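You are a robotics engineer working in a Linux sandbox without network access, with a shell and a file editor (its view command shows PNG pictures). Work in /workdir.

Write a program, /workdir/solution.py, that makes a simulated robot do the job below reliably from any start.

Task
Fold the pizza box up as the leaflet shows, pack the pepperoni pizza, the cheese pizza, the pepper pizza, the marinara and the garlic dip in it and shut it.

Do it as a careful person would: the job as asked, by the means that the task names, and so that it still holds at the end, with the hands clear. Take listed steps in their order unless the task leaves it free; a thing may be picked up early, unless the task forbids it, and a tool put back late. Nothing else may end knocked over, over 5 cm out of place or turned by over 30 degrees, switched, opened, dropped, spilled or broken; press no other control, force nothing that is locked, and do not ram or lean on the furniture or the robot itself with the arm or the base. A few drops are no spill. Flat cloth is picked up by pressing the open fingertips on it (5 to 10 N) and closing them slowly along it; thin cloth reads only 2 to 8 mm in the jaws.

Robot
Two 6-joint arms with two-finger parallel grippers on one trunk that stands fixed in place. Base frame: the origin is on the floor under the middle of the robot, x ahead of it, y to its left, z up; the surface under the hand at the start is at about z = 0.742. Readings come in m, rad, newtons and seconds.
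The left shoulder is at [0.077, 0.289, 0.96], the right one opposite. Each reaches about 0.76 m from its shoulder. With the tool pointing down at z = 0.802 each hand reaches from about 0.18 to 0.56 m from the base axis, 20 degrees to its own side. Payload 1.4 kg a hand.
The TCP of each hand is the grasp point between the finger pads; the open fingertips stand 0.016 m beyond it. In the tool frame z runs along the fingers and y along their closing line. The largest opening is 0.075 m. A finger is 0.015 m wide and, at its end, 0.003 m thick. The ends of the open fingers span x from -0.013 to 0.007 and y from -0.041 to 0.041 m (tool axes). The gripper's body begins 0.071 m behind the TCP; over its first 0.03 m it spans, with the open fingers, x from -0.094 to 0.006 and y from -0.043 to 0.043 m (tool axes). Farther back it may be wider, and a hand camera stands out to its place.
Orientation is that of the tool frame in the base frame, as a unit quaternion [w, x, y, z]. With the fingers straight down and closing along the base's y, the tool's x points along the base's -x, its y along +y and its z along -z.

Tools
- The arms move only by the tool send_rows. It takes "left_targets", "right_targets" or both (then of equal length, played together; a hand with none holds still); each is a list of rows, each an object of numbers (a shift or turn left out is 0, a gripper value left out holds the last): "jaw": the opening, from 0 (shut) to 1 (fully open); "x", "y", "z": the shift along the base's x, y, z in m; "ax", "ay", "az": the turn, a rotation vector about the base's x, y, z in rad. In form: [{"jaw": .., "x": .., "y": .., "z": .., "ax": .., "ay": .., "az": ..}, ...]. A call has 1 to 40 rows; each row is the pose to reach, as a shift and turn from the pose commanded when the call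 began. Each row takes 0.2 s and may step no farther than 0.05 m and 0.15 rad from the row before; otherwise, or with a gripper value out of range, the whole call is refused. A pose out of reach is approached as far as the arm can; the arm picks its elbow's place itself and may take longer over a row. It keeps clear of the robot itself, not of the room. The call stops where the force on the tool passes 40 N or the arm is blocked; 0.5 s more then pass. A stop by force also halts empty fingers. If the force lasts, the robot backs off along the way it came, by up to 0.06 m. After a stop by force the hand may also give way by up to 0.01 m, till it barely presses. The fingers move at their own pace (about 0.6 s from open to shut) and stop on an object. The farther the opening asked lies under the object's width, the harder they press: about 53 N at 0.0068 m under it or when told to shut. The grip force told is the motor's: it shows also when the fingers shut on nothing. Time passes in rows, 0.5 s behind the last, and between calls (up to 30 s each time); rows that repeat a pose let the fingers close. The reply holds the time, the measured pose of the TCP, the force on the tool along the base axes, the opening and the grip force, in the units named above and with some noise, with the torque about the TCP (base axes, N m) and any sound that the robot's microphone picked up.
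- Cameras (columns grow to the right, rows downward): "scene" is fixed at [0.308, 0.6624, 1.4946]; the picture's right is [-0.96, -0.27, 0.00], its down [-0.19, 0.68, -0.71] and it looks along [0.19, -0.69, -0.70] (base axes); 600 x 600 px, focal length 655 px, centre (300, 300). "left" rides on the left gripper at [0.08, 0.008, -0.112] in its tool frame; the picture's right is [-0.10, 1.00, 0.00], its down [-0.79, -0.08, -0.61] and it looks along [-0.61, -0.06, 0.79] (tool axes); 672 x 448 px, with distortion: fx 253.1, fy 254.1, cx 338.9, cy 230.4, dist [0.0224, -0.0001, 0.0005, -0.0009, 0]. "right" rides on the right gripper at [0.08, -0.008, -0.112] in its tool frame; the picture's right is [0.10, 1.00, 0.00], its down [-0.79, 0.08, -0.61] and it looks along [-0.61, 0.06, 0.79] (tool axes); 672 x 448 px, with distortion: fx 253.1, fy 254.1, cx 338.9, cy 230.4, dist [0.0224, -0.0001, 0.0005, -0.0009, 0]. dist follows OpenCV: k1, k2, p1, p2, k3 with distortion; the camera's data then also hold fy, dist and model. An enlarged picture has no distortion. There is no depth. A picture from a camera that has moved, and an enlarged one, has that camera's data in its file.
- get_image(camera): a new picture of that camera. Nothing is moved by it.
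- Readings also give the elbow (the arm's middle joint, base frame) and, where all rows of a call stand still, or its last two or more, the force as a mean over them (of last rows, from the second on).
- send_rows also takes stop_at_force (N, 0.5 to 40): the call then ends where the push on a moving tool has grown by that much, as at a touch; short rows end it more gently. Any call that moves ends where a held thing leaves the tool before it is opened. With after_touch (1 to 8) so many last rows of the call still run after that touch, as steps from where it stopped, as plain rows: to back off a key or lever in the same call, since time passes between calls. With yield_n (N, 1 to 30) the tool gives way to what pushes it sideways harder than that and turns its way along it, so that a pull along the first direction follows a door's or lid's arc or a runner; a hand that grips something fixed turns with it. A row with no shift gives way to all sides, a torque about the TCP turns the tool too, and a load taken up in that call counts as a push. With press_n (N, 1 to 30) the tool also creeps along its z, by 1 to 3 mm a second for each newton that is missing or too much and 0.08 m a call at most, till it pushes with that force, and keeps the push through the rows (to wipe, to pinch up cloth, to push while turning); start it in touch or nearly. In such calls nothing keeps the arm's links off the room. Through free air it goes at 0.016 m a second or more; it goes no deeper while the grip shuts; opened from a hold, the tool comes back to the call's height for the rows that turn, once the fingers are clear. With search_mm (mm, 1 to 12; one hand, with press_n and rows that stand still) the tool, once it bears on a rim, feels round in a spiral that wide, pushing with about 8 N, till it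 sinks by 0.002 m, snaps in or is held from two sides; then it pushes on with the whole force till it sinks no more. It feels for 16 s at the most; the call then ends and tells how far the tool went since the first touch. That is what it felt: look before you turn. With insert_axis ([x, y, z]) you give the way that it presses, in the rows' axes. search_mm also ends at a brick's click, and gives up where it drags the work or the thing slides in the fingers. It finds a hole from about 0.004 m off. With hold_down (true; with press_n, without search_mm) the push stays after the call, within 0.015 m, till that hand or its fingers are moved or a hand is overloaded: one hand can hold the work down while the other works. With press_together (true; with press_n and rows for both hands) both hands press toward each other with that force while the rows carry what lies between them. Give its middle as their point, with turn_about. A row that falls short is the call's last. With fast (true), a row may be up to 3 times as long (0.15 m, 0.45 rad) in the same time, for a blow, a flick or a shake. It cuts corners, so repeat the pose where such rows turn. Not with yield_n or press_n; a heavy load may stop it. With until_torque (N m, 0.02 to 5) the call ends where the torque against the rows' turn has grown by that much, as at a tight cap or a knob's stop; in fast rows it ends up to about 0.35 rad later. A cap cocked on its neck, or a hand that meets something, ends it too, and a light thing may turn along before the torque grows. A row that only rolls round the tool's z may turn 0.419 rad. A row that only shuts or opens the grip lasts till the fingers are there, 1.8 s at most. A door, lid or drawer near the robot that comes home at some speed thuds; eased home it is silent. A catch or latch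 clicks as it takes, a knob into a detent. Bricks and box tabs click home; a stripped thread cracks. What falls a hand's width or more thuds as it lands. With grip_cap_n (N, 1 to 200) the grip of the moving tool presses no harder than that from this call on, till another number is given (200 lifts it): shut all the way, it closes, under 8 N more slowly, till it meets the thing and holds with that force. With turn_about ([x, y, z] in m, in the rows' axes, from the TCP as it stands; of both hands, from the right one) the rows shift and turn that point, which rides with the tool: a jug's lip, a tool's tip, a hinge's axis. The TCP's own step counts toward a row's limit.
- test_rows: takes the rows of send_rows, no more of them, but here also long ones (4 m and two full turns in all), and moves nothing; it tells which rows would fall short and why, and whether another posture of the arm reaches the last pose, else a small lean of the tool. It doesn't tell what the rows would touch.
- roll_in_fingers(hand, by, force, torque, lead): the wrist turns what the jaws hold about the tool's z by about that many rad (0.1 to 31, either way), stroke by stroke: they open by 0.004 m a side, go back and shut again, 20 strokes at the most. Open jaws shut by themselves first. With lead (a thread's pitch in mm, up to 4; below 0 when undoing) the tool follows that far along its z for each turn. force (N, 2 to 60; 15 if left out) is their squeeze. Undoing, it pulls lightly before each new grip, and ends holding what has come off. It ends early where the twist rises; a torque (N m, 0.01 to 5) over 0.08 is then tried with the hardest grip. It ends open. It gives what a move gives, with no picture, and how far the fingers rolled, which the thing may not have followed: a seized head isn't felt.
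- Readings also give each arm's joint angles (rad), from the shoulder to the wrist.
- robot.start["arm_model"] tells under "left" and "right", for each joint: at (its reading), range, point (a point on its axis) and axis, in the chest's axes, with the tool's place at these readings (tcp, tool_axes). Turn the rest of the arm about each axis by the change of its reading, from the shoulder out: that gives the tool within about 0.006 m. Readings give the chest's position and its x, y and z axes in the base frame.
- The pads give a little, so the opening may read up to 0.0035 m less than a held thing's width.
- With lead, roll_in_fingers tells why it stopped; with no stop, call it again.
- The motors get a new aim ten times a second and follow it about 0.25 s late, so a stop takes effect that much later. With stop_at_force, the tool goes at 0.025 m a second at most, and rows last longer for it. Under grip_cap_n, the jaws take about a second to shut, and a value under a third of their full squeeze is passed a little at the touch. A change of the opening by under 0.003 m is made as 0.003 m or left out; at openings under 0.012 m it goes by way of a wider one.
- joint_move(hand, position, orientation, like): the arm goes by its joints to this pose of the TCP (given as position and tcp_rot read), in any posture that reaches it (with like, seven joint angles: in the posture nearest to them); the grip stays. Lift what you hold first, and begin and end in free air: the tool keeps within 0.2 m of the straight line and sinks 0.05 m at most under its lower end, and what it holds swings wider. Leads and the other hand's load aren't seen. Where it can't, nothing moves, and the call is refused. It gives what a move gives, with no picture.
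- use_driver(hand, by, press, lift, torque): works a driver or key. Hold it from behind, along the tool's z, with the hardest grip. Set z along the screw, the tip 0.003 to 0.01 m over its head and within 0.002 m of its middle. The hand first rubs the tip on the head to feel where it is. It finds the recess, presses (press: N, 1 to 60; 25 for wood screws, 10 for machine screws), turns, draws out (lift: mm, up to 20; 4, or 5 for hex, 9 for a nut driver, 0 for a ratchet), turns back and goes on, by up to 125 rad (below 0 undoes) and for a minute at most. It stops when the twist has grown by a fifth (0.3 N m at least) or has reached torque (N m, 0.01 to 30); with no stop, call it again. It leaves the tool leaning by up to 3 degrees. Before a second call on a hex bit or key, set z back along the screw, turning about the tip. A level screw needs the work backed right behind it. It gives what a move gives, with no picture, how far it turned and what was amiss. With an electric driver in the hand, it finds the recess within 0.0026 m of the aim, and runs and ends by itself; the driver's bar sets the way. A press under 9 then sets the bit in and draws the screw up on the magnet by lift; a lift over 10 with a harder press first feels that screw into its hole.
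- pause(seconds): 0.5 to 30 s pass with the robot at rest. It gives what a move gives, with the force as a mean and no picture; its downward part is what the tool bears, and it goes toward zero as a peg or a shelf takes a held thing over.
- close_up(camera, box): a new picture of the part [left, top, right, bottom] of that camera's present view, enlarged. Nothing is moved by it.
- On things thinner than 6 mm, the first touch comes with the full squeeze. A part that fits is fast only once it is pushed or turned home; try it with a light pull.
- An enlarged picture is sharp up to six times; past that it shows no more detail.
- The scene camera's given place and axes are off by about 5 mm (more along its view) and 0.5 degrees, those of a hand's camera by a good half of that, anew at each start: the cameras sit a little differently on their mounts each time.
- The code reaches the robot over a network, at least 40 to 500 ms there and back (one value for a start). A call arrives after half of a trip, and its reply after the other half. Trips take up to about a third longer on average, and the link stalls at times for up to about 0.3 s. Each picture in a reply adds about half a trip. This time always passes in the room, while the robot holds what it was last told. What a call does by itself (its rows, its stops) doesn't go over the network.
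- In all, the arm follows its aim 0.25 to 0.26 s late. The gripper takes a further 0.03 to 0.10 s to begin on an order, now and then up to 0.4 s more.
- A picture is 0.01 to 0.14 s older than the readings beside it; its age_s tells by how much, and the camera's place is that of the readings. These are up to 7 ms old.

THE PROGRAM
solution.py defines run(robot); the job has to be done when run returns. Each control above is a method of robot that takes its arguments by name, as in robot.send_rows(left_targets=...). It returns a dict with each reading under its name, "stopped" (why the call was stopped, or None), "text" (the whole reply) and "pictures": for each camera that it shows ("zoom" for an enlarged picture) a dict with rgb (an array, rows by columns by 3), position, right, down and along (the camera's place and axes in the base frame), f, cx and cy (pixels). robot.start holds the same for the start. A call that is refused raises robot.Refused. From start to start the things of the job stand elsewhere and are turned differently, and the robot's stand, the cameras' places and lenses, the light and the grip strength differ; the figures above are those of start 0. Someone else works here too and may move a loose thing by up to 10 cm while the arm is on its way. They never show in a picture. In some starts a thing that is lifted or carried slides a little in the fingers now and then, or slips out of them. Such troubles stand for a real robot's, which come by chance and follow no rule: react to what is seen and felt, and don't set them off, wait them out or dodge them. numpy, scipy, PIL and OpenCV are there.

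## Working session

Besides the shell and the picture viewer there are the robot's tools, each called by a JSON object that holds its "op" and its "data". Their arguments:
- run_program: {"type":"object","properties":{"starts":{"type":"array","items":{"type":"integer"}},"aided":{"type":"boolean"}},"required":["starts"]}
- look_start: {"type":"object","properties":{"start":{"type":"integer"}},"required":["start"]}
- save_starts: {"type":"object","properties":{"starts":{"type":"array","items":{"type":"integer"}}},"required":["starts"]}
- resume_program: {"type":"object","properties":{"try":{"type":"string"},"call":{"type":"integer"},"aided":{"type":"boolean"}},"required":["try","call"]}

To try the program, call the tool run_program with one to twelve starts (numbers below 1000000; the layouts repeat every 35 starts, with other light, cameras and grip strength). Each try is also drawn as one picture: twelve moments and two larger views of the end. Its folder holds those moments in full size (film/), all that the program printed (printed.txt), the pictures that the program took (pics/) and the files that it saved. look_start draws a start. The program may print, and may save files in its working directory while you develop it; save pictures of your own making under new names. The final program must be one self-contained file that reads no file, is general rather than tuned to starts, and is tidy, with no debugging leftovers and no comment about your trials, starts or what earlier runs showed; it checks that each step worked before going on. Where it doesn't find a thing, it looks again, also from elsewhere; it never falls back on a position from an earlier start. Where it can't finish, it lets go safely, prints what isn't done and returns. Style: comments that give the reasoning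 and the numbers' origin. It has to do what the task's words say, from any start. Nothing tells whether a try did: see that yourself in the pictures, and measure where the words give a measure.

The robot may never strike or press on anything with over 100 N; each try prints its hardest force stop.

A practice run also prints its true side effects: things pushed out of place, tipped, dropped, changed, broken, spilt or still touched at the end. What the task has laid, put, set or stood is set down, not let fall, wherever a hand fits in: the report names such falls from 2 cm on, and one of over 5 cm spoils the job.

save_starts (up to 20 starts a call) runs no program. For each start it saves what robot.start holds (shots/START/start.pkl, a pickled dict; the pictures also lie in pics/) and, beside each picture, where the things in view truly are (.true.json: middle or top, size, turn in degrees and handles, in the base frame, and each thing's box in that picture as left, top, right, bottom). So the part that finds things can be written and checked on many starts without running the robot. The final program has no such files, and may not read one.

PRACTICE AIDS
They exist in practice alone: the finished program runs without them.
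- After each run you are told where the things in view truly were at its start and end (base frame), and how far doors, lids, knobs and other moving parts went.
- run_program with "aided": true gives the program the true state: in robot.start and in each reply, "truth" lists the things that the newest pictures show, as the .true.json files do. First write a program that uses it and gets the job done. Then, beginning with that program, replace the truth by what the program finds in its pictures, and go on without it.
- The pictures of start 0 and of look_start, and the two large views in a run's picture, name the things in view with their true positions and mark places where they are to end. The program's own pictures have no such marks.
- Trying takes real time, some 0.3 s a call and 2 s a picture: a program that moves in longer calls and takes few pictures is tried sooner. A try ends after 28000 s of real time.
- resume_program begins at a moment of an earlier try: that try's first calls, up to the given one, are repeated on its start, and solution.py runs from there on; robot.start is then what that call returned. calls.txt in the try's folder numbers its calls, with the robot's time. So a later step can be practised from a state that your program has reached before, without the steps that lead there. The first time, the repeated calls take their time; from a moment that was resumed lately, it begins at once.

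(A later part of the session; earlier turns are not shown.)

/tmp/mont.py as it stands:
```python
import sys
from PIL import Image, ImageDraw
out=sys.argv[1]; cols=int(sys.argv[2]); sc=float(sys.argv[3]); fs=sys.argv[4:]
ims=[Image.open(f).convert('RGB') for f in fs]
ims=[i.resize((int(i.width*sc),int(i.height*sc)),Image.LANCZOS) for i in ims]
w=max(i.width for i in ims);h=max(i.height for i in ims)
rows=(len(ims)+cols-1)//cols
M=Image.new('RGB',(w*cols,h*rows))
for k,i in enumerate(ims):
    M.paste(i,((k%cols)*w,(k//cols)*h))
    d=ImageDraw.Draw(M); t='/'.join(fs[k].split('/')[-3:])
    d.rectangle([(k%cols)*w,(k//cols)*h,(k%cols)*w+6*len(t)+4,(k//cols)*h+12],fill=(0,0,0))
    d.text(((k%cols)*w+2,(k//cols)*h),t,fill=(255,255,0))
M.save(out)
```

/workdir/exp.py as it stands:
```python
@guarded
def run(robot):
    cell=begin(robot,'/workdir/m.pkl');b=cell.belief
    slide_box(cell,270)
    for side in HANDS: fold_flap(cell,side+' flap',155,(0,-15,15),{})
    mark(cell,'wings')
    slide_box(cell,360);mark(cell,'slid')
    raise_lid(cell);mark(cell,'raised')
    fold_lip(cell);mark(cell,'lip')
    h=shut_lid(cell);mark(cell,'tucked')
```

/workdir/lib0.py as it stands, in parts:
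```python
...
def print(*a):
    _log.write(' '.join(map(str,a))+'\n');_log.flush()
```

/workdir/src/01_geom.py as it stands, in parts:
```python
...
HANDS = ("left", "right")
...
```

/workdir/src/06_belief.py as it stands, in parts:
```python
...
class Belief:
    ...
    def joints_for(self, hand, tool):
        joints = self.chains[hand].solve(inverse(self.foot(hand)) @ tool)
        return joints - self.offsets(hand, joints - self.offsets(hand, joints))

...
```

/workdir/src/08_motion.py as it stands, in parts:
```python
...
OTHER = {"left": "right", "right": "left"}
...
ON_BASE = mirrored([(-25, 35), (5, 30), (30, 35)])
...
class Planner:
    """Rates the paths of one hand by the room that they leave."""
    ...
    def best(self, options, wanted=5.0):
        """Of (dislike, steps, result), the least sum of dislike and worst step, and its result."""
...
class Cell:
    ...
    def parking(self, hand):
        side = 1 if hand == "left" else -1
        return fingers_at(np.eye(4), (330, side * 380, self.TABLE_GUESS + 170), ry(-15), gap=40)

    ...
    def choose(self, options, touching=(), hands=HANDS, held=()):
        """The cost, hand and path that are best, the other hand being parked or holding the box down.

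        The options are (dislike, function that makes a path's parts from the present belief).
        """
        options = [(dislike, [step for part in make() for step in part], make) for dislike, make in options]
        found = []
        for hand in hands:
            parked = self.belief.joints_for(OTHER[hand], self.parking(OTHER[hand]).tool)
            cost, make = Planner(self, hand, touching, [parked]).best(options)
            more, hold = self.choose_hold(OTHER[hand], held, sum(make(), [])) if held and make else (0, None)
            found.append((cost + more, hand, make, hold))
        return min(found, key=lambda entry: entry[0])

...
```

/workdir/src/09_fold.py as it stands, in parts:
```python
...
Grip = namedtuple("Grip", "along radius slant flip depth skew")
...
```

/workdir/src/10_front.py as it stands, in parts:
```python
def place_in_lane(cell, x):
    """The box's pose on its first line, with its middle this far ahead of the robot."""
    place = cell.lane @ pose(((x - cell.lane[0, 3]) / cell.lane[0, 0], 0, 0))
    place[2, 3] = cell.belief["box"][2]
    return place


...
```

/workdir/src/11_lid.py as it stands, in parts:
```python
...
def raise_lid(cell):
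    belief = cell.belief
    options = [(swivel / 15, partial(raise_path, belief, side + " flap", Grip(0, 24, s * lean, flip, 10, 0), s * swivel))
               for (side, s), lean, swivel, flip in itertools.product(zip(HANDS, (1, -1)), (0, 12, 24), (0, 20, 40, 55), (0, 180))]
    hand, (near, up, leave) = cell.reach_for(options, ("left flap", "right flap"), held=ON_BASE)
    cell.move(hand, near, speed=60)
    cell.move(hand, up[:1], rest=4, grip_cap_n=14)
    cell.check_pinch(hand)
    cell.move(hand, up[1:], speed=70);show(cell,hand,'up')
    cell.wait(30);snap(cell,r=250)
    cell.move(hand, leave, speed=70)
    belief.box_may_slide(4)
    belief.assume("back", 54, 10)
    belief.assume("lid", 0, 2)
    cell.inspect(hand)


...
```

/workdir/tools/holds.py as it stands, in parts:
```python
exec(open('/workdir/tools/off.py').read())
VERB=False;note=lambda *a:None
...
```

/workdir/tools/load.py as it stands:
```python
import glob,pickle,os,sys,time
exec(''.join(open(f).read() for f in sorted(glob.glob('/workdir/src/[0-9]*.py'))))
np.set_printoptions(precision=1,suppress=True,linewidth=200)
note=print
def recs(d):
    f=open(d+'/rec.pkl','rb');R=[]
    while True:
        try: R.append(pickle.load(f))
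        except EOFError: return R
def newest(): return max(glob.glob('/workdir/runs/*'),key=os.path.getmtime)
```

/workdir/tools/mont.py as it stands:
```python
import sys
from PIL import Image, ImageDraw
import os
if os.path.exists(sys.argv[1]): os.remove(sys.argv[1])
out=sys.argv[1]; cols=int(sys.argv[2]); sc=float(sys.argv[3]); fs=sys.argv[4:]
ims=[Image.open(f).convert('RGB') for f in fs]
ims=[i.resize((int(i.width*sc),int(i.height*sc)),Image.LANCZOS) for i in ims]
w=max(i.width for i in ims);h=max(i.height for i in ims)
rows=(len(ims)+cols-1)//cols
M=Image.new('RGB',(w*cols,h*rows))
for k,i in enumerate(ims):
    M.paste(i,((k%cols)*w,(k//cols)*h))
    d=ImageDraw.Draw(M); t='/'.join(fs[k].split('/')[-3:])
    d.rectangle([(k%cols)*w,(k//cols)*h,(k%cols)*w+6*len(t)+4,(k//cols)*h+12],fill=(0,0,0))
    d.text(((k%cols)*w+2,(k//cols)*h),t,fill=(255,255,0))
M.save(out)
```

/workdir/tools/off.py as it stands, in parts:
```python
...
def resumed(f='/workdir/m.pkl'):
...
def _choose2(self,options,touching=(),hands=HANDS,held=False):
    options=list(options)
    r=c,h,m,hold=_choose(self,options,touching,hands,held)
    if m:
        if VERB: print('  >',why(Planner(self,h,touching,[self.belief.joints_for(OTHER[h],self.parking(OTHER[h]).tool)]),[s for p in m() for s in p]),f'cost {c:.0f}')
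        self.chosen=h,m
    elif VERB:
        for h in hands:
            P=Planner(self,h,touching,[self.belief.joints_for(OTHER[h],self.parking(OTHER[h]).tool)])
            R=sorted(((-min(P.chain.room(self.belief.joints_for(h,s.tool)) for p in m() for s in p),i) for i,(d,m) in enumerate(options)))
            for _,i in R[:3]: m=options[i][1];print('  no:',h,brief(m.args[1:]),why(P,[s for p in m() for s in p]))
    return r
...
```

```bash
cd /workdir && cat src/05_view.py src/06_belief.py src/07_find.py
```

```text
# ---------------------------------------------------------------------------------------------
# Pictures.
# ---------------------------------------------------------------------------------------------

class View:
    """A picture with its lens, its stated pose and its edges."""

    NORMAL_WEIGHT = 20.0    # a radian between two edges counts as so many pixels

    def __init__(self, camera, picture):
        self.camera = camera
        self.rgb = np.asarray(picture["rgb"])
        self.size = np.array(self.rgb.shape[1::-1])
        self.focal = np.array([picture["f"], picture.get("fy", picture["f"])])
        self.centre = np.array([picture["cx"], picture["cy"]]) - 0.5
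        self.distortion = picture.get("dist", [0] * 5)
        axes = np.c_[picture["right"], picture["down"], picture["along"]]
        self.stated = pose(1000 * np.array(picture["position"]), turn(rotvec(axes)))
        self.find_edges()

    def project(self, points):
        """Pixels of points in the camera's frame."""
        flat = points[..., :2] / np.maximum(points[..., 2:], 1)
        radius2 = np.minimum(np.sum(flat ** 2, -1, keepdims=True), 4)
        k1, k2, p1, p2, _ = self.distortion
        skew = np.array([p2, p1])
        bent = flat * (1 + k1 * radius2 + k2 * radius2 ** 2 + 2 * (flat @ skew)[..., None]) + radius2 * skew
        return bent * self.focal + self.centre

    def within(self, pixels, margin=3):
        return np.all((pixels > margin) & (pixels < self.size - 1 - margin), -1)

    def find_edges(self):
        """Edges with normals that point off the card.

        The darkest colour channel, less the excess of green, is high on white card and low on
        the table, on the card's brown cut faces and on anything coloured.
        """
        image = cv2.GaussianBlur(self.rgb.astype(np.float32), (0, 0), 0.8)
        green = np.maximum(image[..., 1] - (image[..., 0] + image[..., 2]) / 2, 0)
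        white = np.log(np.maximum(image.min(2) - green, 0) + 60)
        gx, gy = cv2.Sobel(white, -1, 1, 0) / 8, cv2.Sobel(white, -1, 0, 1) / 8
        rows, columns = np.nonzero(cv2.Canny(np.int16(gx * 1e4), np.int16(gy * 1e4), 120, 240, L2gradient=True))
        normals = -unit(np.c_[gx[rows, columns], gy[rows, columns]])
        pixels = np.c_[columns, rows].astype(float)
        before, peak, after = (map_coordinates(np.hypot(gx, gy), (pixels + k * normals).T[::-1], order=1,
                                               mode="nearest") for k in (-1, 0, 1))
        offset = 0.5 * (before - after) / np.minimum(before - 2 * peak + after, -1e-6)
        edges = np.c_[pixels + normals * np.clip(offset, -0.7, 0.7)[:, None], self.NORMAL_WEIGHT * normals]
        # Shading on card stays under this slope. Stronger edges are filed a second time, far from the rest.
        strong = edges[peak > 0.06]
        self.tree = cKDTree(np.r_[np.c_[edges, np.zeros(len(edges))], np.c_[strong, np.full(len(strong), 1000)]])

    def nearest(self, pixels, normals, strong, reach):
        """Distance across to the nearest edge of like direction and strength, and whether one is in reach."""
        kind = np.broadcast_to(np.c_[self.NORMAL_WEIGHT * normals, 1000 * strong], (*pixels.shape[:-1], 3))
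        distance, index = self.tree.query(np.concatenate([pixels, kind], -1), distance_upper_bound=reach)
        found = np.isfinite(distance)
        across = np.sum((self.tree.data[np.where(found, index, 0), :2] - pixels) * normals, -1)
        return np.where(found, across, 0), found

    def fingertip(self, guess):
        """The top of the dark finger that rises to about this pixel, or None."""
        half, zoom = 22, 4
        patch = cv2.getRectSubPix(self.rgb.max(2), (2 * half + 1, 2 * half + 1), tuple(map(float, guess)))
        patch = cv2.resize(patch, None, fx=zoom, fy=zoom, interpolation=cv2.INTER_CUBIC)
        dark, light = np.percentile(patch[-zoom * 3:], 10), np.percentile(patch[:zoom * half], 40)
        _, labels = cv2.connectedComponents(np.uint8(patch < (dark + light) / 2))
        rows, columns = np.nonzero(labels == labels[-1, np.argmin(patch[-1])])
        if light < dark + 40 or rows.min() < zoom:
            return None
        top = np.array([columns[rows < rows.min() + 1.5 * zoom].mean() + 0.5, rows.min()])
        return guess + top / zoom - 0.5 - half


# ---------------------------------------------------------------------------------------------
# One Kalman filter for the box's pose, its crease angles, and the errors of arms and cameras.
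# The box itself is the calibration target: every picture of it also tells where that hand is.
# ---------------------------------------------------------------------------------------------

def small_motion(values):
    """The pose for a shift (mm) and a rotation vector (degrees)."""
    return pose(values[:3], turn(np.radians(values[3:])))


def twists(frame):
    """(velocity at the origin, spin) for a mm along, and a degree about, each axis of a frame."""
    axes = frame[:3, :3].T
    return np.r_[np.c_[axes, np.zeros((3, 3))], hinge_twists(frame[:3, 3], axes)]


def hinge_twists(points, axes):
    return np.radians(np.c_[np.cross(points, axes), axes])


class Belief:
    # Standard deviations (mm, degrees) before anything has been seen, after the robot's data.
    # "play" is what the model leaves out; it is drawn anew for each picture.
    ARM_SPREAD = {"joints": [1.2, 1.2, 1.2, 3, 2, 2], "foot": [8, 4, 3, 0.8, 0.8, 0.1],
                  "mount": [3, 3, 3, 0.3, 0.3, 0.3], "play": [0.5, 0.5, 0.5, 0.2, 0.2, 0.2]}
    WRIST_SAG = 0.0075    # degrees that the wrist's hinge gives per mm of the hand's overhang

    def __init__(self, start, chains):
        self.chains, self.reading = chains, start
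        spread = {"box": [15, 15, 8, 0.01, 0.01, 3], "scene": [5, 5, 10, 0.5, 0.5, 0.5]}
        spread.update({name: [0.01] for name in CREASES})
        spread.update({(hand, name): values for hand in HANDS for name, values in self.ARM_SPREAD.items()})
        ends = np.cumsum([len(values) for values in spread.values()])
        self.part = {name: np.arange(end - len(values), end) for (name, values), end in zip(spread.items(), ends)}
        self.state = np.zeros(ends[-1])
        self.covariance = np.diag(np.concatenate(list(spread.values())) ** 2.0)

    def __getitem__(self, name):
        values = self.state[self.part[name]]
        return values if len(values) > 1 else values[0]

    def spread(self, name):
        return np.sqrt(self.covariance[self.part[name], self.part[name]]).squeeze()

    def loosen(self, name, spread):
        self.covariance[self.part[name], self.part[name]] += np.square(spread)

    def assume(self, name, value, spread):
        """Forget what was known about a part of the state."""
        self.state[self.part[name]] = value
        self.covariance[self.part[name]] = self.covariance[:, self.part[name]] = 0
        self.loosen(name, spread)

    def vague(self):
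        return [name for name in CREASES if self.spread(name) > 8]

    def box_may_slide(self, distance):
        self.loosen("box", [distance, distance, 0, 0, 0, distance / 2])

    @property
    def box(self):
        x, y, z, roll, pitch, yaw = self["box"]
        return pose((x, y, z), turn(np.radians([roll, pitch, 0])) @ rz(yaw))

    @property
    def angles(self):
        return {name: self[name] for name in CREASES}

    def panels(self, changes):
        """Each panel's pose, were some crease angles or the box's pose different."""
        box = changes.get("box", self.box)
        return {name: box @ frame for name, frame in panel_poses({**self.angles, **changes}).items()}

    def joints(self, hand):
        return self.chains[hand].solve(read_pose(self.reading, hand))    # finer than their own readings

    def gap(self, hand):
        return 1000 * self.reading[hand + "_finger_gap"]

    def offsets(self, hand, joints):
        """By how much the joints truly stand beyond their readings."""
        offsets = self[hand, "joints"]
        offsets[3] += self.WRIST_SAG * (74 + 56 * np.sin(joints[4])) * np.sin(joints[1:4].sum())
        return np.radians(offsets)

    def foot(self, hand):
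        """The motion that takes an arm's base from its stated pose to its true one."""
        point = self.chains[hand].points[0]
        return pose(point) @ small_motion(self[hand, "foot"]) @ pose(-point)

    def tool_at(self, hand, joints):
        """The tool's true pose at these joint readings."""
        return self.foot(hand) @ self.chains[hand].forward(joints + self.offsets(hand, joints))[0]

    def joints_for(self, hand, tool):
        joints = self.chains[hand].solve(inverse(self.foot(hand)) @ tool)
        return joints - self.offsets(hand, joints - self.offsets(hand, joints))

    def tool(self, hand):
        return self.tool_at(hand, self.joints(hand))

    def camera(self, view):
        """The true pose of a view's camera, and its twist for each entry of the state."""
        slopes, hand = np.zeros((len(self.state), 6)), view.camera
        if hand == "scene":
            slopes[self.part["scene"]] = twists(view.stated)
            return view.stated @ small_motion(self["scene"]), slopes
        tool = self.tool(hand) @ small_motion(self[hand, "play"])
        camera = tool @ self.mount(view)
        _, points, axes = self.chains[hand].forward(self.joints(hand))
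        for name, rows in (("joints", hinge_twists(points, axes)), ("foot", twists(pose(points[0]))),
                           ("mount", twists(camera)), ("play", twists(tool))):
            slopes[self.part[hand, name]] = rows
        return camera, slopes

    def mount(self, view):
        return inverse(read_pose(self.reading, view.camera)) @ view.stated @ small_motion(self[view.camera, "mount"])

    def measure(self, slopes, errors, spread):
        gain = self.covariance @ slopes.T @ np.linalg.inv(slopes @ self.covariance @ slopes.T
                                                          + spread ** 2 * np.eye(len(errors)))
        self.state = self.state + gain @ errors
        self.covariance = self.covariance - gain @ slopes @ self.covariance

    def see_fingertips(self, view):
        """Find a hand camera's mount from its own fingertips. Tells whether they were seen."""
        apex = self.gap(view.camera) / 2 + 1.7    # half a fingertip's thickness outside the gap
        tips = apply(inverse(self.mount(view)), [(6, apex, 15.5), (6, -apex, 15.5)])
        expected = view.project(tips)
        seen = [view.fingertip(pixel) for pixel in expected]
        if any(pixel is None for pixel in seen):
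            return False
        slopes, errors = np.zeros((4, len(self.state))), (seen - expected).ravel()
        slopes[:, self.part[view.camera, "mount"]] = np.transpose(
            [(view.project(apply(small_motion(-0.1 * step), tips)) - expected).ravel() / 0.1 for step in np.eye(6)])
        if errors @ np.linalg.solve(slopes @ self.covariance @ slopes.T + 0.25 * np.eye(4), errors) > 20:
            return False
        self.measure(slopes, errors, 0.5)
        return True

    def arm_solids(self, hand, joints=None):
        joints = self.joints(hand) if joints is None else joints
        links = link_solids(*self.chains[hand].forward(joints)[1:])
        return hand_solids(self.tool_at(hand, joints), self.gap(hand)) + links

    def robot_solids(self, camera):
        """The parts of the robot that may hide things from a camera."""
        solids = [(np.eye(4), block((-200, -400, 745), (145, 400, 865)))]
        for hand in HANDS:
            solids += hand_solids(self.tool(hand), self.gap(hand), False) if hand == camera else self.arm_solids(hand)
        return solids

    def outline(self, view, index, solids=None):
        """These points of the cut edges as a view should show them; with solids, only the visible ones."""
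        camera, slopes = self.camera(view)
        eye, to_camera = camera[:3, 3], inverse(camera)
        frames = np.array(list(self.panels({}).values()))
        frame = frames[EDGE_PANEL[index]]
        points = np.einsum("nij,nj->ni", frame[:, :3, :3], EDGE_POINT[index]) + frame[:, :3, 3]
        outward = np.einsum("nij,nj->ni", frame[:, :3, :3], EDGE_NORMAL[index])
        facing = np.sum(unit(eye - points) * frame[:, :3, 2], 1)
        face = frame[:, :3, 2] * np.sign(facing)[:, None]
        points = points + face * CARD / 2    # the rim of the face that is turned to the camera
        local = apply(to_camera, points)
        pixels = view.project(local)
        along = view.project(apply(to_camera, points + np.cross(face, outward))) - pixels
        normals = unit(along[:, ::-1] * [-1, 1])
        # Where the brown cut face shows, the edge is strong. Where it doesn't, card before card has no edge.
        cut = np.sum((view.project(apply(to_camera, points - face * CARD)) - pixels) * normals, 1)
        keep = np.ones(len(index), bool)
        if solids is not None:
            keep = (local[:, 2] > 25) & view.within(pixels)
            ends = points + 0.3 * face + 0.3 * outward
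            for blocker, planes in solids:
                keep[keep] = ~hides(blocker, planes, eye, ends[keep], 3)
            bare = (cut < 0.5) & (EDGE_PANEL[index] > 0)    # the table shows through the base's slots
            ends[bare] = 2 * (points + 3 * outward)[bare] - eye
            for blocker, planes in zip(frames, PANEL_SOLIDS):
                keep[keep] = ~hides(blocker, planes, eye, ends[keep], 0)
        return Outline(index[keep], points[keep], local[keep], pixels[keep], normals[keep], cut[keep] > 1.2,
                       np.minimum(np.linalg.norm(along[keep], axis=1), 1), camera, slopes, frames)

    def edge_slopes(self, view, line):
        """Pixels that each edge point moves across its edge, per unit of each entry of the state."""
        gradient = np.transpose([np.sum((view.project(line.local + 0.1 * step) - line.pixels) * line.normals, 1) / 0.1
                                 for step in np.eye(3)]) @ line.camera[:3, :3].T
        wrench = np.c_[gradient, np.cross(line.points, gradient)]
        slopes = -wrench @ line.slopes.T
        slopes[:, self.part["box"]] = wrench @ twists(pose(self["box"][:3])).T
        for number, (name, (_, point, axis, _)) in enumerate(PANELS.items()):
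            if name != "base":
                frame = line.frames[number]
                twist = hinge_twists(apply(frame, [(*point, 0)]), [frame[:3, :3] @ (*axis, 0)])
                slopes[:, self.part[name]] = wrench @ twist.T * CARRIES[number, EDGE_PANEL[line.index]][:, None]
        return slopes

    def support(self, view, line, blur=1.5):
        """For each edge point, from 0 to 1, how well the picture bears it out."""
        across, found = view.nearest(line.pixels, line.normals, line.strong, 2 * blur + 4)
        return found * np.exp(-0.5 * (across / blur) ** 2)

    def evidence(self, view, line, blur=1.5):
        """Edges that are seen count for a pose, those that are missing count against it."""
        return np.sum(line.weights * (self.support(view, line, blur) - 0.3))

    def sweep_crease(self, view, name, solids):
        """Try a crease at all angles, with a mild liking for the expected one, and keep the best."""
        expected, spread, scores = self[name], self.spread(name), {}
        for angle in range(-39, 150, 3):
            self.state[self.part[name]] = angle
            line = self.outline(view, np.flatnonzero(carried_edges(name)), solids)
            scores[angle] = self.evidence(view, line, 3) - 3 * np.log1p(0.5 * ((angle - expected) / spread) ** 2)
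        self.state[self.part[name]] = max(scores, key=scores.get)

    def refine(self, view, edges, prior, stiffness, solids):
        """Draw the state onto the picture's edges, by Gauss-Newton steps that trust ever less."""
        for round_, blur in enumerate((8, 5, 3, 2, 1.5, 1.2, 1.2)):
            line = self.outline(view, edges, solids) if round_ in (0, 3, 5) else self.outline(view, line.index)
            across, found = view.nearest(line.pixels, line.normals, line.strong, 2.5 * blur + 4)
            # Neighbouring points err together, so each counts as if it were 1.5 px off at least.
            weights = line.weights * found / (1 + (across / blur) ** 2) ** 2 / max(blur, 1.5) ** 2
            slopes = self.edge_slopes(view, line)
            information = stiffness + slopes.T @ (slopes * weights[:, None])
            self.state = self.state + np.linalg.solve(
                information, slopes.T @ (weights * across) - stiffness @ (self.state - prior))
        change = self.state - prior
        score = self.evidence(view, self.outline(view, edges, solids)) - 0.5 * change @ stiffness @ change
        return score, self.state, information

    def fit(self, view, solids):
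        """Fit the parts of the box whose shape is known, then seek each vague crease by itself.

        A crease stays vague unless its own edges are plainly seen.
        """
        for hand in HANDS:
            self.assume((hand, "play"), 0, self.ARM_SPREAD["play"])
        prior, stiffness = self.state.copy(), np.linalg.inv(self.covariance)
        vague = self.vague()
        edges = np.flatnonzero(~carried_edges(*vague))
        line = self.outline(view, edges, solids)
        # Edges only draw from nearby, so start from the most promising of many random states too.
        draws = np.random.default_rng(0).standard_normal((600, len(prior))) @ np.linalg.cholesky(self.covariance).T
        for name in vague:
            draws[:, self.part[name]] = 0
        some = slice(None, None, 1 + len(line.index) // 120)
        shifts = draws @ self.edge_slopes(view, line)[some].T
        across, found = view.nearest(line.pixels[some] + shifts[..., None] * line.normals[some], line.normals[some],
                                     line.strong[some], 12)
        promise = (found * np.exp(-0.5 * (across / 5) ** 2)) @ line.weights[some]
        results = []
        for self.state in [prior, *(prior + draws[np.argsort(-promise)[:3]])]:
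            results.append(self.refine(view, edges, prior, stiffness, solids))
        _, self.state, information = max(results, key=lambda result: result[0])
        for name in list(vague):
            others = [other for other in vague if other != name]
            if any(carries(other, name) for other in others):
                continue
            before = self.state.copy()
            self.sweep_crease(view, name, solids)
            _, _, sharper = self.refine(view, np.flatnonzero(~carried_edges(*others)), prior, stiffness, solids)
            own = self.outline(view, np.flatnonzero(carried_edges(name) & ~carried_edges(*others)), solids)
            if own.weights @ (self.support(view, own) - 0.45) > 2:
                vague, information = others, sharper
            else:
                self.state = before
        self.covariance = np.linalg.inv(information)
        self.covariance = (self.covariance + self.covariance.T) / 2

    def see_box(self, view, least=0.75):
        """Take a picture in if the box can be made to fit it, and tell whether it could.

        The crease of a panel whose edges are missing is doubted and sought anew; failing that,
        the box's place is doubted.
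        """
        state, covariance, vague = self.state, self.covariance, self.vague()
        solids, fits = self.robot_solids(view.camera), []
        for slide, share in ((0, least), (12, 0.8)):
            doubted = []
            for _ in range(3):
                self.state, self.covariance = state.copy(), covariance.copy()
                self.box_may_slide(slide)
                for name in CREASES:    # bent creases creep a little
                    self.loosen(name, 10 if name in doubted else 0.7 * (abs(self[name]) > 4))
                self.fit(view, solids)
                line = self.outline(view, np.flatnonzero(~carried_edges(*set(vague) & set(self.vague()))), solids)
                due, seen = (np.bincount(EDGE_PANEL[line.index], weights, len(PANELS))
                             for weights in (line.weights, line.weights * self.support(view, line)))
                self.share=seen.sum()/max(due.sum(),1);self.doubted=doubted;tell_fit(self,view)
                if seen.sum() > max(share * due.sum(), 15):
                    fits.append((seen.sum() - 0.3 * due.sum() - 2 * len(doubted), self.state, self.covariance))
                missing = [name for name, lacking in zip(CREASES, (0.5 * due - seen)[1:]) if lacking > 2]
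                if set(missing) <= set(doubted):
                    break
                doubted += missing
            if fits:
                break
        _, self.state, self.covariance = max(fits, key=lambda fit: fit[0], default=(0, state, covariance))
        return bool(fits)


Outline = namedtuple("Outline", "index points local pixels normals strong weights camera slopes frames")


# ---------------------------------------------------------------------------------------------
# Finding things on the table, in pictures redrawn as seen from above.
# ---------------------------------------------------------------------------------------------

def from_above(belief, view, xs, ys, height):
    """A view's colours over a level grid (rows along x), and where the robot doesn't hide them."""
    camera, _ = belief.camera(view)
    points = np.stack([*np.meshgrid(xs, ys, indexing="ij"), np.full((len(xs), len(ys)), height)], -1)
    local = apply(inverse(camera), points)
    pixels = view.project(local).astype(np.float32)
    coarse = points[::3, ::3]
    hidden = np.zeros(coarse.shape[:2], np.uint8)
    for frame, planes in belief.robot_solids(view.camera):
        hidden |= hides(frame, planes, camera[:3, 3], coarse.reshape(-1, 3), 3).reshape(hidden.shape)
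    hidden = np.repeat(np.repeat(hidden, 3, 0), 3, 1)[:len(xs), :len(ys)]
    colours = cv2.remap(view.rgb, pixels, None, cv2.INTER_LINEAR).astype(np.float32)
    return colours, view.within(pixels) & (local[..., 2] > 25) & (hidden == 0)


def find_box(belief, view):
    """Place the box roughly, where its shape as the camera would see it best matches what is white."""
    step, height = 3.0, belief["box"][2]
    xs, ys = np.arange(-150, 1100, step), np.arange(-750, 450, step)
    colours, seen = from_above(belief, view, xs, ys, height)
    green = colours[..., 1] - (colours[..., 0] + colours[..., 2]) / 2
    table = seen & (green > 0.06 * colours[..., 1]) & (colours[..., 1] >= colours[..., 0])
    level = np.median(colours[table].min(1)) if table.any() else 120
    white = seen & ~table & (colours.min(2) > level) & (colours.min(2) > 0.75 * colours.max(2))
    evidence = np.float32(white) - np.float32(seen & ~white) * np.where(table, 1, 0.3).astype(np.float32)
    eye = belief.camera(view)[0][:3, 3] - belief["box"][:3]
    origin, best = np.array([90, 115]), (-np.inf,)
    for yaw in range(-36, 37, 2):
        shape = np.zeros((215, 210), np.uint8)
        for name, frame in panel_poses(belief.angles).items():
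            corners = apply(frame, [(x, y, 0) for x, y in PANELS[name][3]]) @ rz(yaw).T
            corners = (eye + (corners - eye) * eye[2] / (eye[2] - corners[:, 2:]))[:, :2] / step + origin
            cv2.fillConvexPoly(shape, np.int32(corners[:, ::-1].round()), 1)
        # Card inside the outline and none in a band of 2 cm round it.
        template = 2 * np.float32(shape) - cv2.dilate(shape, np.ones((15, 15)))
        _, score, _, (column, row) = cv2.minMaxLoc(cv2.matchTemplate(evidence, template, cv2.TM_CCORR))
        best = max(best, (score, xs[row + origin[0]], ys[column + origin[1]], yaw))
    belief.state[belief.part["box"][[0, 1, 5]]] = best[1:]
    belief.box_may_slide(10)
    belief.see_box(view)
```

View /workdir/start0/pics/000_scene.png

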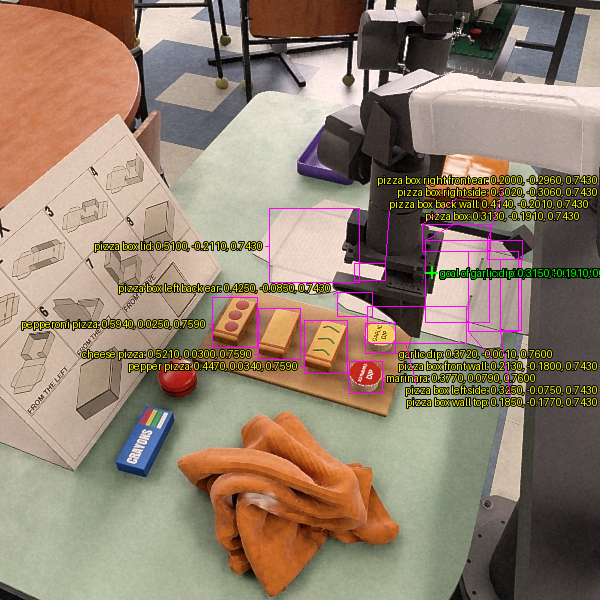

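```bash
cd /workdir && ./dry; ls v runs/046_start10 | head -80
```

```text
Traceback (most recent call last):
Trouble: no arm can get there
  > room 24(J3@0) trunk 31@4 other 385@6 card 5@3 clutter 30@1 /7 cost 0
chose right 0.2 slide_path (right (-35 50 0 180 25 0) (270 -150 737)) None
  > room 7(J3@0) trunk 89@10 other 295@0 card 24@7 clutter 12@1 /11 cost 0
chose right 0.1 prise_path (left flap 42 40 0 0 0) None
  > room 5(J3@0) trunk 83@9 other 265@0 card 3@12 clutter 13@1 /21 cost 7
chose right 6.6 fold_path (left flap (-15 42 0 0 12 62) 155 {}) None
  > room 11(J4@10) trunk 89@0 other 378@10 card 24@7 clutter -2@1 /11 cost 3
chose right 2.8 prise_path (right flap 42 40 0 0 180) None
  > room 19(J3@12) trunk 74@9 other 304@12 card -1@1 clutter 1@1 /21 cost 45
chose right 45.4 fold_path (right flap (0 42 28 180 12 70) 155 {}) None
  > room 21(J3@6) trunk 42@1 other 269@0 card 5@2 clutter 45@5 /7 cost 0
chose right 0.2 slide_path (left (35 50 0 0 25 0) (360 -155 737)) None
  no: left (left flap (0 24 0 180 10 0) 20) room -32(J4@0) trunk 3@9 other 116@15 card -1@9 clutter 42@9 /16
  no: left (left flap (0 24 0 180 10 0) 40) room -32(J4@0) trunk 44@1 other 105@15 card 10@14 clutter 49@1 /16
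  no: left (left flap (0 24 0 180 10 0) 55) room -32(J4@0) trunk 44@1 other 101@15 card 10@14 clutter 49@1 /16
  no: right (right flap (0 24 0 180 10 0) -20) room -10(J4@0) trunk -21@9 other 389@9 card 11@14 clutter 38@1 /16
  no: right (right flap (0 24 0 180 10 0) -40) room -10(J4@0) trunk 19@9 other 399@12 card 0@9 clutter 38@1 /16
  no: right (right flap (0 24 0 180 10 0) -55) room -10(J4@0) trunk 59@9 other 399@11 card -13@9 clutter 38@1 /16
runs/046_start10:
calls.txt
film
film.png
fit_290_right.jpg
fit_303_left.jpg
log.txt
look_290_right.pkl
look_303_left.pkl
mark_front.pkl
mark_pressed.pkl
pics
printed.txt
solution.py

v:
cal_fit.pkl
f10_00.png
f10_01.png
f10_02.png
f10_03.png
f10_04.png
f10_05.png
f10_06.png
f10_07.png
f10_08.png
f10_09.png
f10_10.png
f10_11.png
f10_12.png
f10_13.png
f10_14.png
f10_15.png
f10_16.png
f10_17.png
f10_18.png
f10_19.png
f10_20.png
f10_21.png
f10_22.png
f10_23.png
f10_24.png
f10_25.png
f10_26.png
f10_27.png
f10_28.png
f10_29.png
f10_30.png
f10_31.png
f10_32.png
f17_00.png
f17_01.png
f17_02.png
f17_03.png
f17_04.png
f17_05.png
f17_06.png
f17_07.png
f17_08.png
f17_09.png
f17_10.png
f17_11.png
f17_12.png
f17_13.png
f17_14.png
f17_15.png
f17_16.png
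f17_17.png
f17_18.png
f17_19.png
f17_20.png
f17_21.png
f17_22.png
f17_23.png
f17_24.png
f17_25.png
f17_26.png
f17_27.png
f17_28.png
f17_29.png
```

```bash
cd /workdir && sed -i 's/Grip(0, 24, s \* lean, flip, 10, 0)/Grip(0, 24, -s * lean, flip, 10, 0)/' src/11_lid.py && ./dry | tail -22
```

```text
Traceback (most recent call last):
Trouble: no arm can get there
  > room 24(J3@0) trunk 31@4 other 385@6 card 5@3 clutter 30@1 /7 cost 0
chose right 0.2 slide_path (right (-35 50 0 180 25 0) (270 -150 737)) None
  > room 7(J3@0) trunk 89@10 other 295@0 card 24@7 clutter 12@1 /11 cost 0
chose right 0.1 prise_path (left flap 42 40 0 0 0) None
  > room 5(J3@0) trunk 83@9 other 265@0 card 3@12 clutter 13@1 /21 cost 7
chose right 6.6 fold_path (left flap (-15 42 0 0 12 62) 155 {}) None
  > room 11(J4@10) trunk 89@0 other 378@10 card 24@7 clutter -2@1 /11 cost 3
chose right 2.8 prise_path (right flap 42 40 0 0 180) None
  > room 19(J3@12) trunk 74@9 other 304@12 card -1@1 clutter 1@1 /21 cost 45
chose right 45.4 fold_path (right flap (0 42 28 180 12 70) 155 {}) None
  > room 21(J3@6) trunk 42@1 other 269@0 card 5@2 clutter 45@5 /7 cost 0
chose right 0.2 slide_path (left (35 50 0 0 25 0) (360 -155 737)) None
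  > room 17(J3@1) trunk 15@9 other 276@15 card 9@9 clutter 47@1 /16 cost 10457
```

```bash
cd /workdir && cat > tools/t.py <<'E'
exec(open('tools/off.py').read())
for x in (320,360,400):
  cell=resumed();b=cell.belief
  g=place_in_lane(cell,x);b.state[b.part['box'][:2]]=g[:2,3]
  for n in ('left flap','right flap'): b.state[b.part[n]]=92
  for side,s in (('right',-1),('left',1)):
   for lean,swivel in ((12,40),(12,55),(12,70),(24,70),(24,85)):
    opts=[(0,partial(raise_path,b,side+' flap',Grip(0,24,-s*lean,flip,10,0),s*swivel)) for flip in (0,180)]
    VERB=False
    c0=cell.choose(opts,("left flap","right flap"))[0]
    c,h,m,hold=cell.choose(opts,("left flap","right flap"),held=ON_BASE)
    print(x,side,lean,swivel,f'{c0:.0f} {c:.0f}',h,m and m.args[2].flip,hold and hold.args[0])
E
time python3 tools/t.py
```

```text
320 right 12 40 7597 7662 right 180 [ 5. 30.  0.]
320 right 12 55 53 59 right 180 [-25.  35.   0.]
320 right 12 70 336 339 right 180 [-25.  35.   0.]
320 right 24 70 173 179 right 180 [-25.  35.   0.]
320 right 24 85 306 310 right 180 [-25.  35.   0.]
320 left 12 40 0 7439 right 0 [-25.  35.   0.]
320 left 12 55 53 3828 right 0 [30. 35.  0.]
320 left 12 70 336 2227 right 0 [-25.  35.   0.]
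320 left 24 70 173 3188 right 0 [ 5. 30.  0.]
320 left 24 85 306 655 right 0 [ 30. -35.   0.]
360 right 12 40 1646 1663 right 180 [ 5. 30.  0.]
360 right 12 55 53 59 right 180 [-25.  35.   0.]
360 right 12 70 336 338 right 180 [-25.  35.   0.]
360 right 24 70 173 178 right 180 [-25.  35.   0.]
360 right 24 85 306 309 right 180 [-25.  35.   0.]
360 left 12 40 inf inf left None None
360 left 12 55 inf inf left None None
360 left 12 70 inf inf left None None
360 left 24 70 173 759 right 0 [ 30. -35.   0.]
360 left 24 85 306 744 right 0 [ 30. -35.   0.]
400 right 12 40 0 3 right 180 [-25.  35.   0.]
400 right 12 55 53 56 right 180 [-25.  35.   0.]
400 right 12 70 336 338 right 180 [-25.  35.   0.]
400 right 24 70 173 176 right 180 [-25.  35.   0.]
400 right 24 85 306 309 right 180 [-25.  35.   0.]
400 left 12 40 inf inf left None None
400 left 12 55 inf inf left None None
400 left 12 70 inf inf left None None
400 left 24 70 173 768 right 0 [ 30. -35.   0.]
400 left 24 85 306 388 right 0 [  5. -30.   0.]
real	0m13.826s
user	0m13.985s
sys	0m0.040s
```

```bash
cd /workdir && python3 - <<'E'
import re
p='src/08_motion.py';s=open(p).read()
s=s.replace('''        The options are (dislike, function that makes a path's parts from the present belief).
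        """
        options = [(dislike, [step for part in make() for step in part], make) for dislike, make in options]
        found = []
        for hand in hands:
            parked = self.belief.joints_for(OTHER[hand], self.parking(OTHER[hand]).tool)
            cost, make = Planner(self, hand, touching, [parked]).best(options)
''','''        The options are (dislike, function that makes a path's parts from the present belief),
        in one list for both hands or in a list for each.
        """
        found = []
        for hand in hands:
            paths = [(dislike, sum(make(), []), make) for dislike, make in (options[hand] if hand in options else options)]
            parked = self.belief.joints_for(OTHER[hand], self.parking(OTHER[hand]).tool)
            cost, make = Planner(self, hand, touching, [parked]).best(paths)
''')
open(p,'w').write(s)
p='src/11_lid.py';s=open(p).read()
a=s.index('    options = [(swivel / 15');b=s.index('    hand, (near, up, leave)')
s=s[:a]+'''    options = {hand: [(swivel / 15, partial(raise_path, belief, hand + " flap", Grip(0, 24, -s * lean, flip, 10, 0), s * swivel))
                      for lean, swivel, flip in itertools.product((4, 12, 20), (32, 40, 48, 56), (0, 180))]
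               for hand, s in zip(HANDS, (1, -1))}
'''+s[b:]
open(p,'w').write(s)
E
sed -i 's/    options=list(options)$/    pass/; s/for i,(d,m) in enumerate(options)))/for i,(d,m) in enumerate(O:=options[h] if h in options else options)))/' tools/off.py
python3 - <<'E'
p='/workdir/tools/off.py';s=open(p).read()
s=s.replace("            R=sorted(((-min","            O=options[h] if h in options else options\n            R=sorted(((-min").replace("enumerate(O:=options[h] if h in options else options)","enumerate(O)").replace("m=options[i][1]","m=O[i][1]")
open(p,'w').write(s)
E
sed -i 's/slide_box(cell,360)/slide_box(cell,400)/' exp.py; time ./dry | tail -12
```

```text
  > room 11(J4@10) trunk 89@0 other 378@10 card 24@7 clutter -2@1 /11 cost 3
chose right 2.8 prise_path (right flap 42 40 0 0 180) None
  > room 19(J3@12) trunk 74@9 other 304@12 card -1@1 clutter 1@1 /21 cost 45
chose right 45.4 fold_path (right flap (0 42 28 180 12 70) 155 {}) None
  > room 16(J3@6) trunk 42@1 other 269@0 card 5@2 clutter 45@5 /7 cost 0
chose right 0.2 slide_path (left (35 50 0 0 25 0) (400 -157 737)) None
  > room 7(J3@1) trunk 23@9 other 396@9 card 11@14 clutter 37@1 /16 cost 7
chose right 7.3 raise_path (right flap (0 24 12 180 10 0) -40) [-25.  35.   0.]
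  > room 6(J4@11) trunk 58@10 other 366@6 card 2@2 clutter 96@11 /19 cost 23
chose right 22.8 fold_path (lip (-30 43 30 180 22 55) 120 {}) None
  > room 16(J3@0) trunk 24@13 other 294@7 card 10@13 clutter 70@13 /14 cost 61
chose right 61.3 shut_path ((0 20 0 180)) [-72.6  76.   49.6]
real	0m8.748s
user	0m8.878s
sys	0m0.066s
```

```bash
cd /workdir && ./mk
```

```text
(no output)
```

{"op": "resume_program", "data": {"try": "046_start10", "call": 304, "aided": true}}

```text
start 10: the program ran to its end; ended at 1204 s after 92 calls; force stops 0; side effects: none; picture: runs/047_start10/film.png
truly, at the start (base frame, m): pizza box middle [0.381, -0.158, 0.737], turned -94.0 degrees; pepperoni pizza middle [0.582, 0.08, 0.753], turned -96.0 degrees; pizza box inside top [0.383, -0.158, 0.738], turned -94.0 degrees; cheese pizza middle [0.509, 0.088, 0.753], turned -94.0 degrees; pepper pizza middle [0.435, 0.096, 0.753], turned -97.0 degrees; marinara middle [0.368, 0.144, 0.754], turned -96.0 degrees; garlic dip middle [0.359, 0.065, 0.754], turned -96.0 degrees; orange t-shirt middle [0.399, 0.347, 0.762], its own corners (two of the hem, then the upper outer ends) [[0.416, 0.289, 0.741], [0.373, 0.32, 0.737], [0.434, 0.352, 0.736], [0.254, 0.362, 0.742]], the middle of its top edge [0.366, 0.391, 0.737], 20% lying open; pizza box left front ear middle [0.286, -0.036, 0.737], turned to -0.0 degrees (shut 90.0, open 0.0); pizza box wall top middle [0.252, -0.15, 0.737], turned to -0.0 degrees (shut 90.0, open 0.0); pizza box front wall middle [0.28, -0.152, 0.737], turned to -0.0 degrees (shut 90.0, open 0.0); pizza box inner wall middle [0.225, -0.148, 0.737], turned to 0.0 degrees (shut 90.0, open 0.0); wooden serving board middle [0.468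, 0.093, 0.739], turned -96.0 degrees; pizza box left side middle [0.388, -0.042, 0.737], turned to 0.0 degrees (shut 90.0, open 0.0); pizza box right front ear middle [0.271, -0.268, 0.737], turned to -0.0 degrees (shut 90.0, open 0.0); yo-yo middle [0.592, 0.209, 0.751], turned -96.0 degrees
truly, at the end (base frame, m): pizza box middle [0.372, -0.228, 0.737], turned -94.0 degrees; pepperoni pizza middle [0.582, 0.08, 0.753], turned -96.0 degrees; pizza box inside top [0.374, -0.228, 0.738], turned -94.0 degrees; cheese pizza middle [0.509, 0.088, 0.753], turned -94.0 degrees; pepper pizza middle [0.435, 0.096, 0.753], turned -97.0 degrees; marinara middle [0.368, 0.144, 0.754], turned -96.0 degrees; pizza box wall top middle [0.299, -0.223, 0.787], turned to 73.3 degrees (shut 90.0, open 0.0); pizza box right back ear middle [0.447, -0.299, 0.762], turned to 76.2 degrees (shut 90.0, open 0.0); pizza box left back ear middle [0.453, -0.169, 0.762], turned to 82.1 degrees (shut 90.0, open 0.0); pizza box inner wall middle [0.302, -0.223, 0.764], turned to 105.5 degrees (shut 90.0, open 0.0); pizza box right side middle [0.366, -0.32, 0.761], turned to 88.4 degrees (shut 90.0, open 0.0); pizza box left side middle [0.378, -0.136, 0.761], turned to 88.7 degrees (shut 90.0, open 0.0); pizza box front wall middle [0.295, -0.223, 0.761], turned to 89.7 degrees (shut 90.0, open 0.0); pizza box right front ear middle [0.295, -0.286, 0.762], turned to 89.9 degrees (shut 90.0, open 0.0); pizza box back wall middle [0.472, -0.235, 0.741], turned to 10.9 degrees (shut 90.0, open 0.0); orange t-shirt middle [0.399, 0.347, 0.762], its own corners (two of the hem, then the upper outer ends) [[0.416, 0.289, 0.741], [0.373, 0.32, 0.737], [0.434, 0.352, 0.736], [0.254, 0.362, 0.742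]], the middle of its top edge [0.366, 0.391, 0.737], 20% lying open
truly, parts that move: pizza box left front ear turns from 90 (shut) to 0 (open) degrees: -0 at the start, -0 to 90 on the way, 89.6 at the end; pizza box wall top turns from 90 (shut) to 0 (open) degrees: -0 at the start, -0 to 84.9 on the way, 73.3 at the end; pizza box front wall turns from 90 (shut) to 0 (open) degrees: -0 at the start, -0 to 90.7 on the way, 89.7 at the end; pizza box inner wall turns from 90 (shut) to 0 (open) degrees: 0 at the start, 0 to 126.2 on the way, 105.5 at the end; pizza box left side turns from 90 (shut) to 0 (open) degrees: 0 at the start, 0 to 91.6 on the way, 88.7 at the end; pizza box right front ear turns from 90 (shut) to 0 (open) degrees: -0 at the start, -0 to 89.9 on the way, 89.9 at the end; pizza box right back ear turns from 90 (shut) to 0 (open) degrees: 75.9 at the start, 75.8 to 82.7 on the way, 76.2 at the end; pizza box right side turns from 90 (shut) to 0 (open) degrees: 88.9 at the start, 88.1 to 90.4 on the way, 88.4 at the end
```

```bash
cd /workdir && N=120 ./last 3 0.5 'snap_*'
```

```text
runs/047_start10
chose right 0.2 slide_path (right (-35 50 0 180 25 0) (270 -150 737)) None
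  look 307_right q=0.91 E dbox=[-0.8  2.7 -0.1  0.4] T front=90 inner=97 lbe=82 R=89 rbe=76 top=82 box=(418 -163 737 y-4 t0)
  look 312_right q=0.78  T L=89 lfe=90 R=90 box=(275 -158 737 y-3 t0)
chose right 0.1 prise_path (left flap 42 40 0 0 0) None
#316 caught r tip [204.9  97.8  -4. ] err [ 5.2  5.3 -2.7] F [ 1.7  1.6 24.3] gap 60.4/8 
#317 lifted r tip [202.7  84.5  12. ] err [ 2.9  3.  -7. ] F [ 0.8  2.9 22.4] gap 49.6/6 T lf=58
  look 320_right q=0.79 E lf=20? T box=(273 -159 737 y-3 t0)
chose right 6.0 fold_path (left flap (-15 42 0 0 12 63) 155 {}) None
  look 324_right q=0.96  T lf=25
#328 over r tip [188.3  54.7  11.9] err [ 3.6 -4.5 -0.9] F [0.3 0.1 0.3] gap 2.1/53 T lf=153 box=(271 -170 737 y-3 t0)
  look 332_right q=0.78  T box=(274 -172 737 y-2 t0)
chose right 16.7 prise_path (right flap 42 40 -15 0 180) None
  look 334_right q=0.96  T lf=91
#336 caught r tip [ 217.3 -101.6   -4.1] err [ 2.6 -9.1 -2.8] F [ 0.2 -0.7 26.1] gap 61.9/13 T box=(274 -176 737 y-3 t0)
#337 lifted r tip [219.1 -88.4  14.2] err [ 4.4 -6.9 -4.8] F [-1.8 -2.9 24. ] gap 48.9/6 T rf=64
  look 340_right q=0.79 E rf=20? T box=(274 -175 737 y-2 t0)
chose right 70.0 fold_path (right flap (-15 42 28 180 17 63) 155 {}) None
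  look 344_right q=0.93  T rf=29
#348 over r tip [231.7 -65.   13.3] err [ 9.1 -2.9  1.8] F [-0.6 -1.9  1.2] gap 2.1/53 T rf=156 box=(278 -170 737 y-5 t0)
  look 352_right q=0.76/0.76lbe E rf=93? dbox=[-10.9   2.8  -0.2  -0.1] T box=(279 -180 737 y-3 t0)
  look 354_right q=0.60/0.67lip,lbe,rbe/0.86 E dbox=[-0.6  1.  -0.2  0.2] 
MARK wings call 355 t 1064.90
chose right 0.2 slide_path (left (35 50 0 0 25 0) (400 -157 737)) None
  look 362_right q=0.76  T lbe=80 box=(396 -166 737 y-2 t0)
MARK slid call 363 t 1078.70
chose right 7.4 raise_path (right flap (0 24 12 180 10 0) -40) [-25.  35.   0.]
  look 366_left q=0.04/0.13front,lip,L/0.61/0.80L,lbe,rf E lbe=83(80) rf=93? dbox=[-2.3  5.4 -0.4 -0.2] T L=91 box=(384 -230 737 y-2 t0)
  look 370_right q=0.77 E rf=93? dbox=[-0.5  2.4 -0.4 -0. ] T L=92 box=(383 -233 737 y-1 t0)
  look 372_right q=0.83  
chose right 61.0 raise_path (right flap (0 24 12 180 10 0) -40) [-25.  35.   0.]
  look 379_right q=0.88  T rf=94 box=(382 -233 737 y-1 t0)
#382 up r tip [  64.5 -104.9  117.1] err [  9.5 -19.1  -0.3] F [ 5.1 -1.8 -3.6] gap 2.7/16 T back=25 inner=106 L=89 lbe=81 lid=67 R=88 rbe=79 rf=90 top=73 box=(367 -242 746 y-10 t5)
  snap 384 T lbe=83 lid=60 rbe=83 rfe=90 box=(365 -238 741 y-10 t3)
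  look 391_right q=0.75/0.90lbe,rbe E top=83(73) inner=97(106) back=54? lbe=89(82) rbe=84(76) dbox=[ 3.7  2.6 -0.4  0.4] T lbe=82 rbe=76 rf=92 box=(372 -228 737 y-4 t0)
  look 393_right q=0.68/0.68 LOST T back=11 lid=30
  look 395_right q=0.77/0.77back E top=83(73) inner=97(106) back=29(11) lbe=89(82) rbe=84(76) 
MARK raised call 396 t 1203.70
 (most recent call last):
  File "solution.py", line 1637, in run
    try: f(robot)
         ~^^^^^^^
  File "solution.py", line 1656, in run
    fold_lip(cell);mark(cell,'lip')
    ~~~~~~~~^^^^^^
  File "solution.py", line 1532, in fold_lip
    fold(cell, "lip", options, 180, grip_force=40)
    ~~~~^^^^^^^^^^^^^^^^^^^^^^^^^^^^^^^^^^^^^^^^^^
  File "solution.py", line 1260, in fold
    hand, (near, upright, over, leave) = cell.reach_for(options, touching=[name], held=held)
                                         ~~~~~~~~~~~~~~^^^^^^^^^^^^^^^^^^^^^^^^^^^^^^^^^^^^^
  File "solution.py", line 1081, in reach_for
    raise Trouble("no arm can get there")
<run_path>.Trouble: no arm can get there

0
```

```bash
cd /workdir && d=runs/047_start10; python3 tools/mont.py v/m.png 3 0.7 $d/fit_362* $d/fit_366* $d/fit_370* $d/fit_379* $d/snap_384* $d/fit_391*; sed -n '362,385p' $d/calls.txt | cut -c1-160
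```

```text
362 1077.4 s get_image
363 1078.7 s pause
364 1083.4 s send_rows
365 1090.8 s send_rows
366 1090.9 s get_image
367 1101.4 s send_rows
368 1103.8 s send_rows
369 1106.2 s send_rows
370 1106.3 s get_image
371 1109.9 s send_rows
372 1110.0 s get_image
373 1114.1 s send_rows
374 1122.8 s send_rows
375 1123.8 s send_rows
376 1123.9 s get_image
377 1126.0 s send_rows
378 1130.8 s send_rows
379 1130.9 s get_image
380 1132.9 s send_rows
381 1135.5 s send_rows
382 1140.3 s send_rows
383 1170.9 s pause
384 1171.0 s close_up
385 1175.0 s send_rows
```

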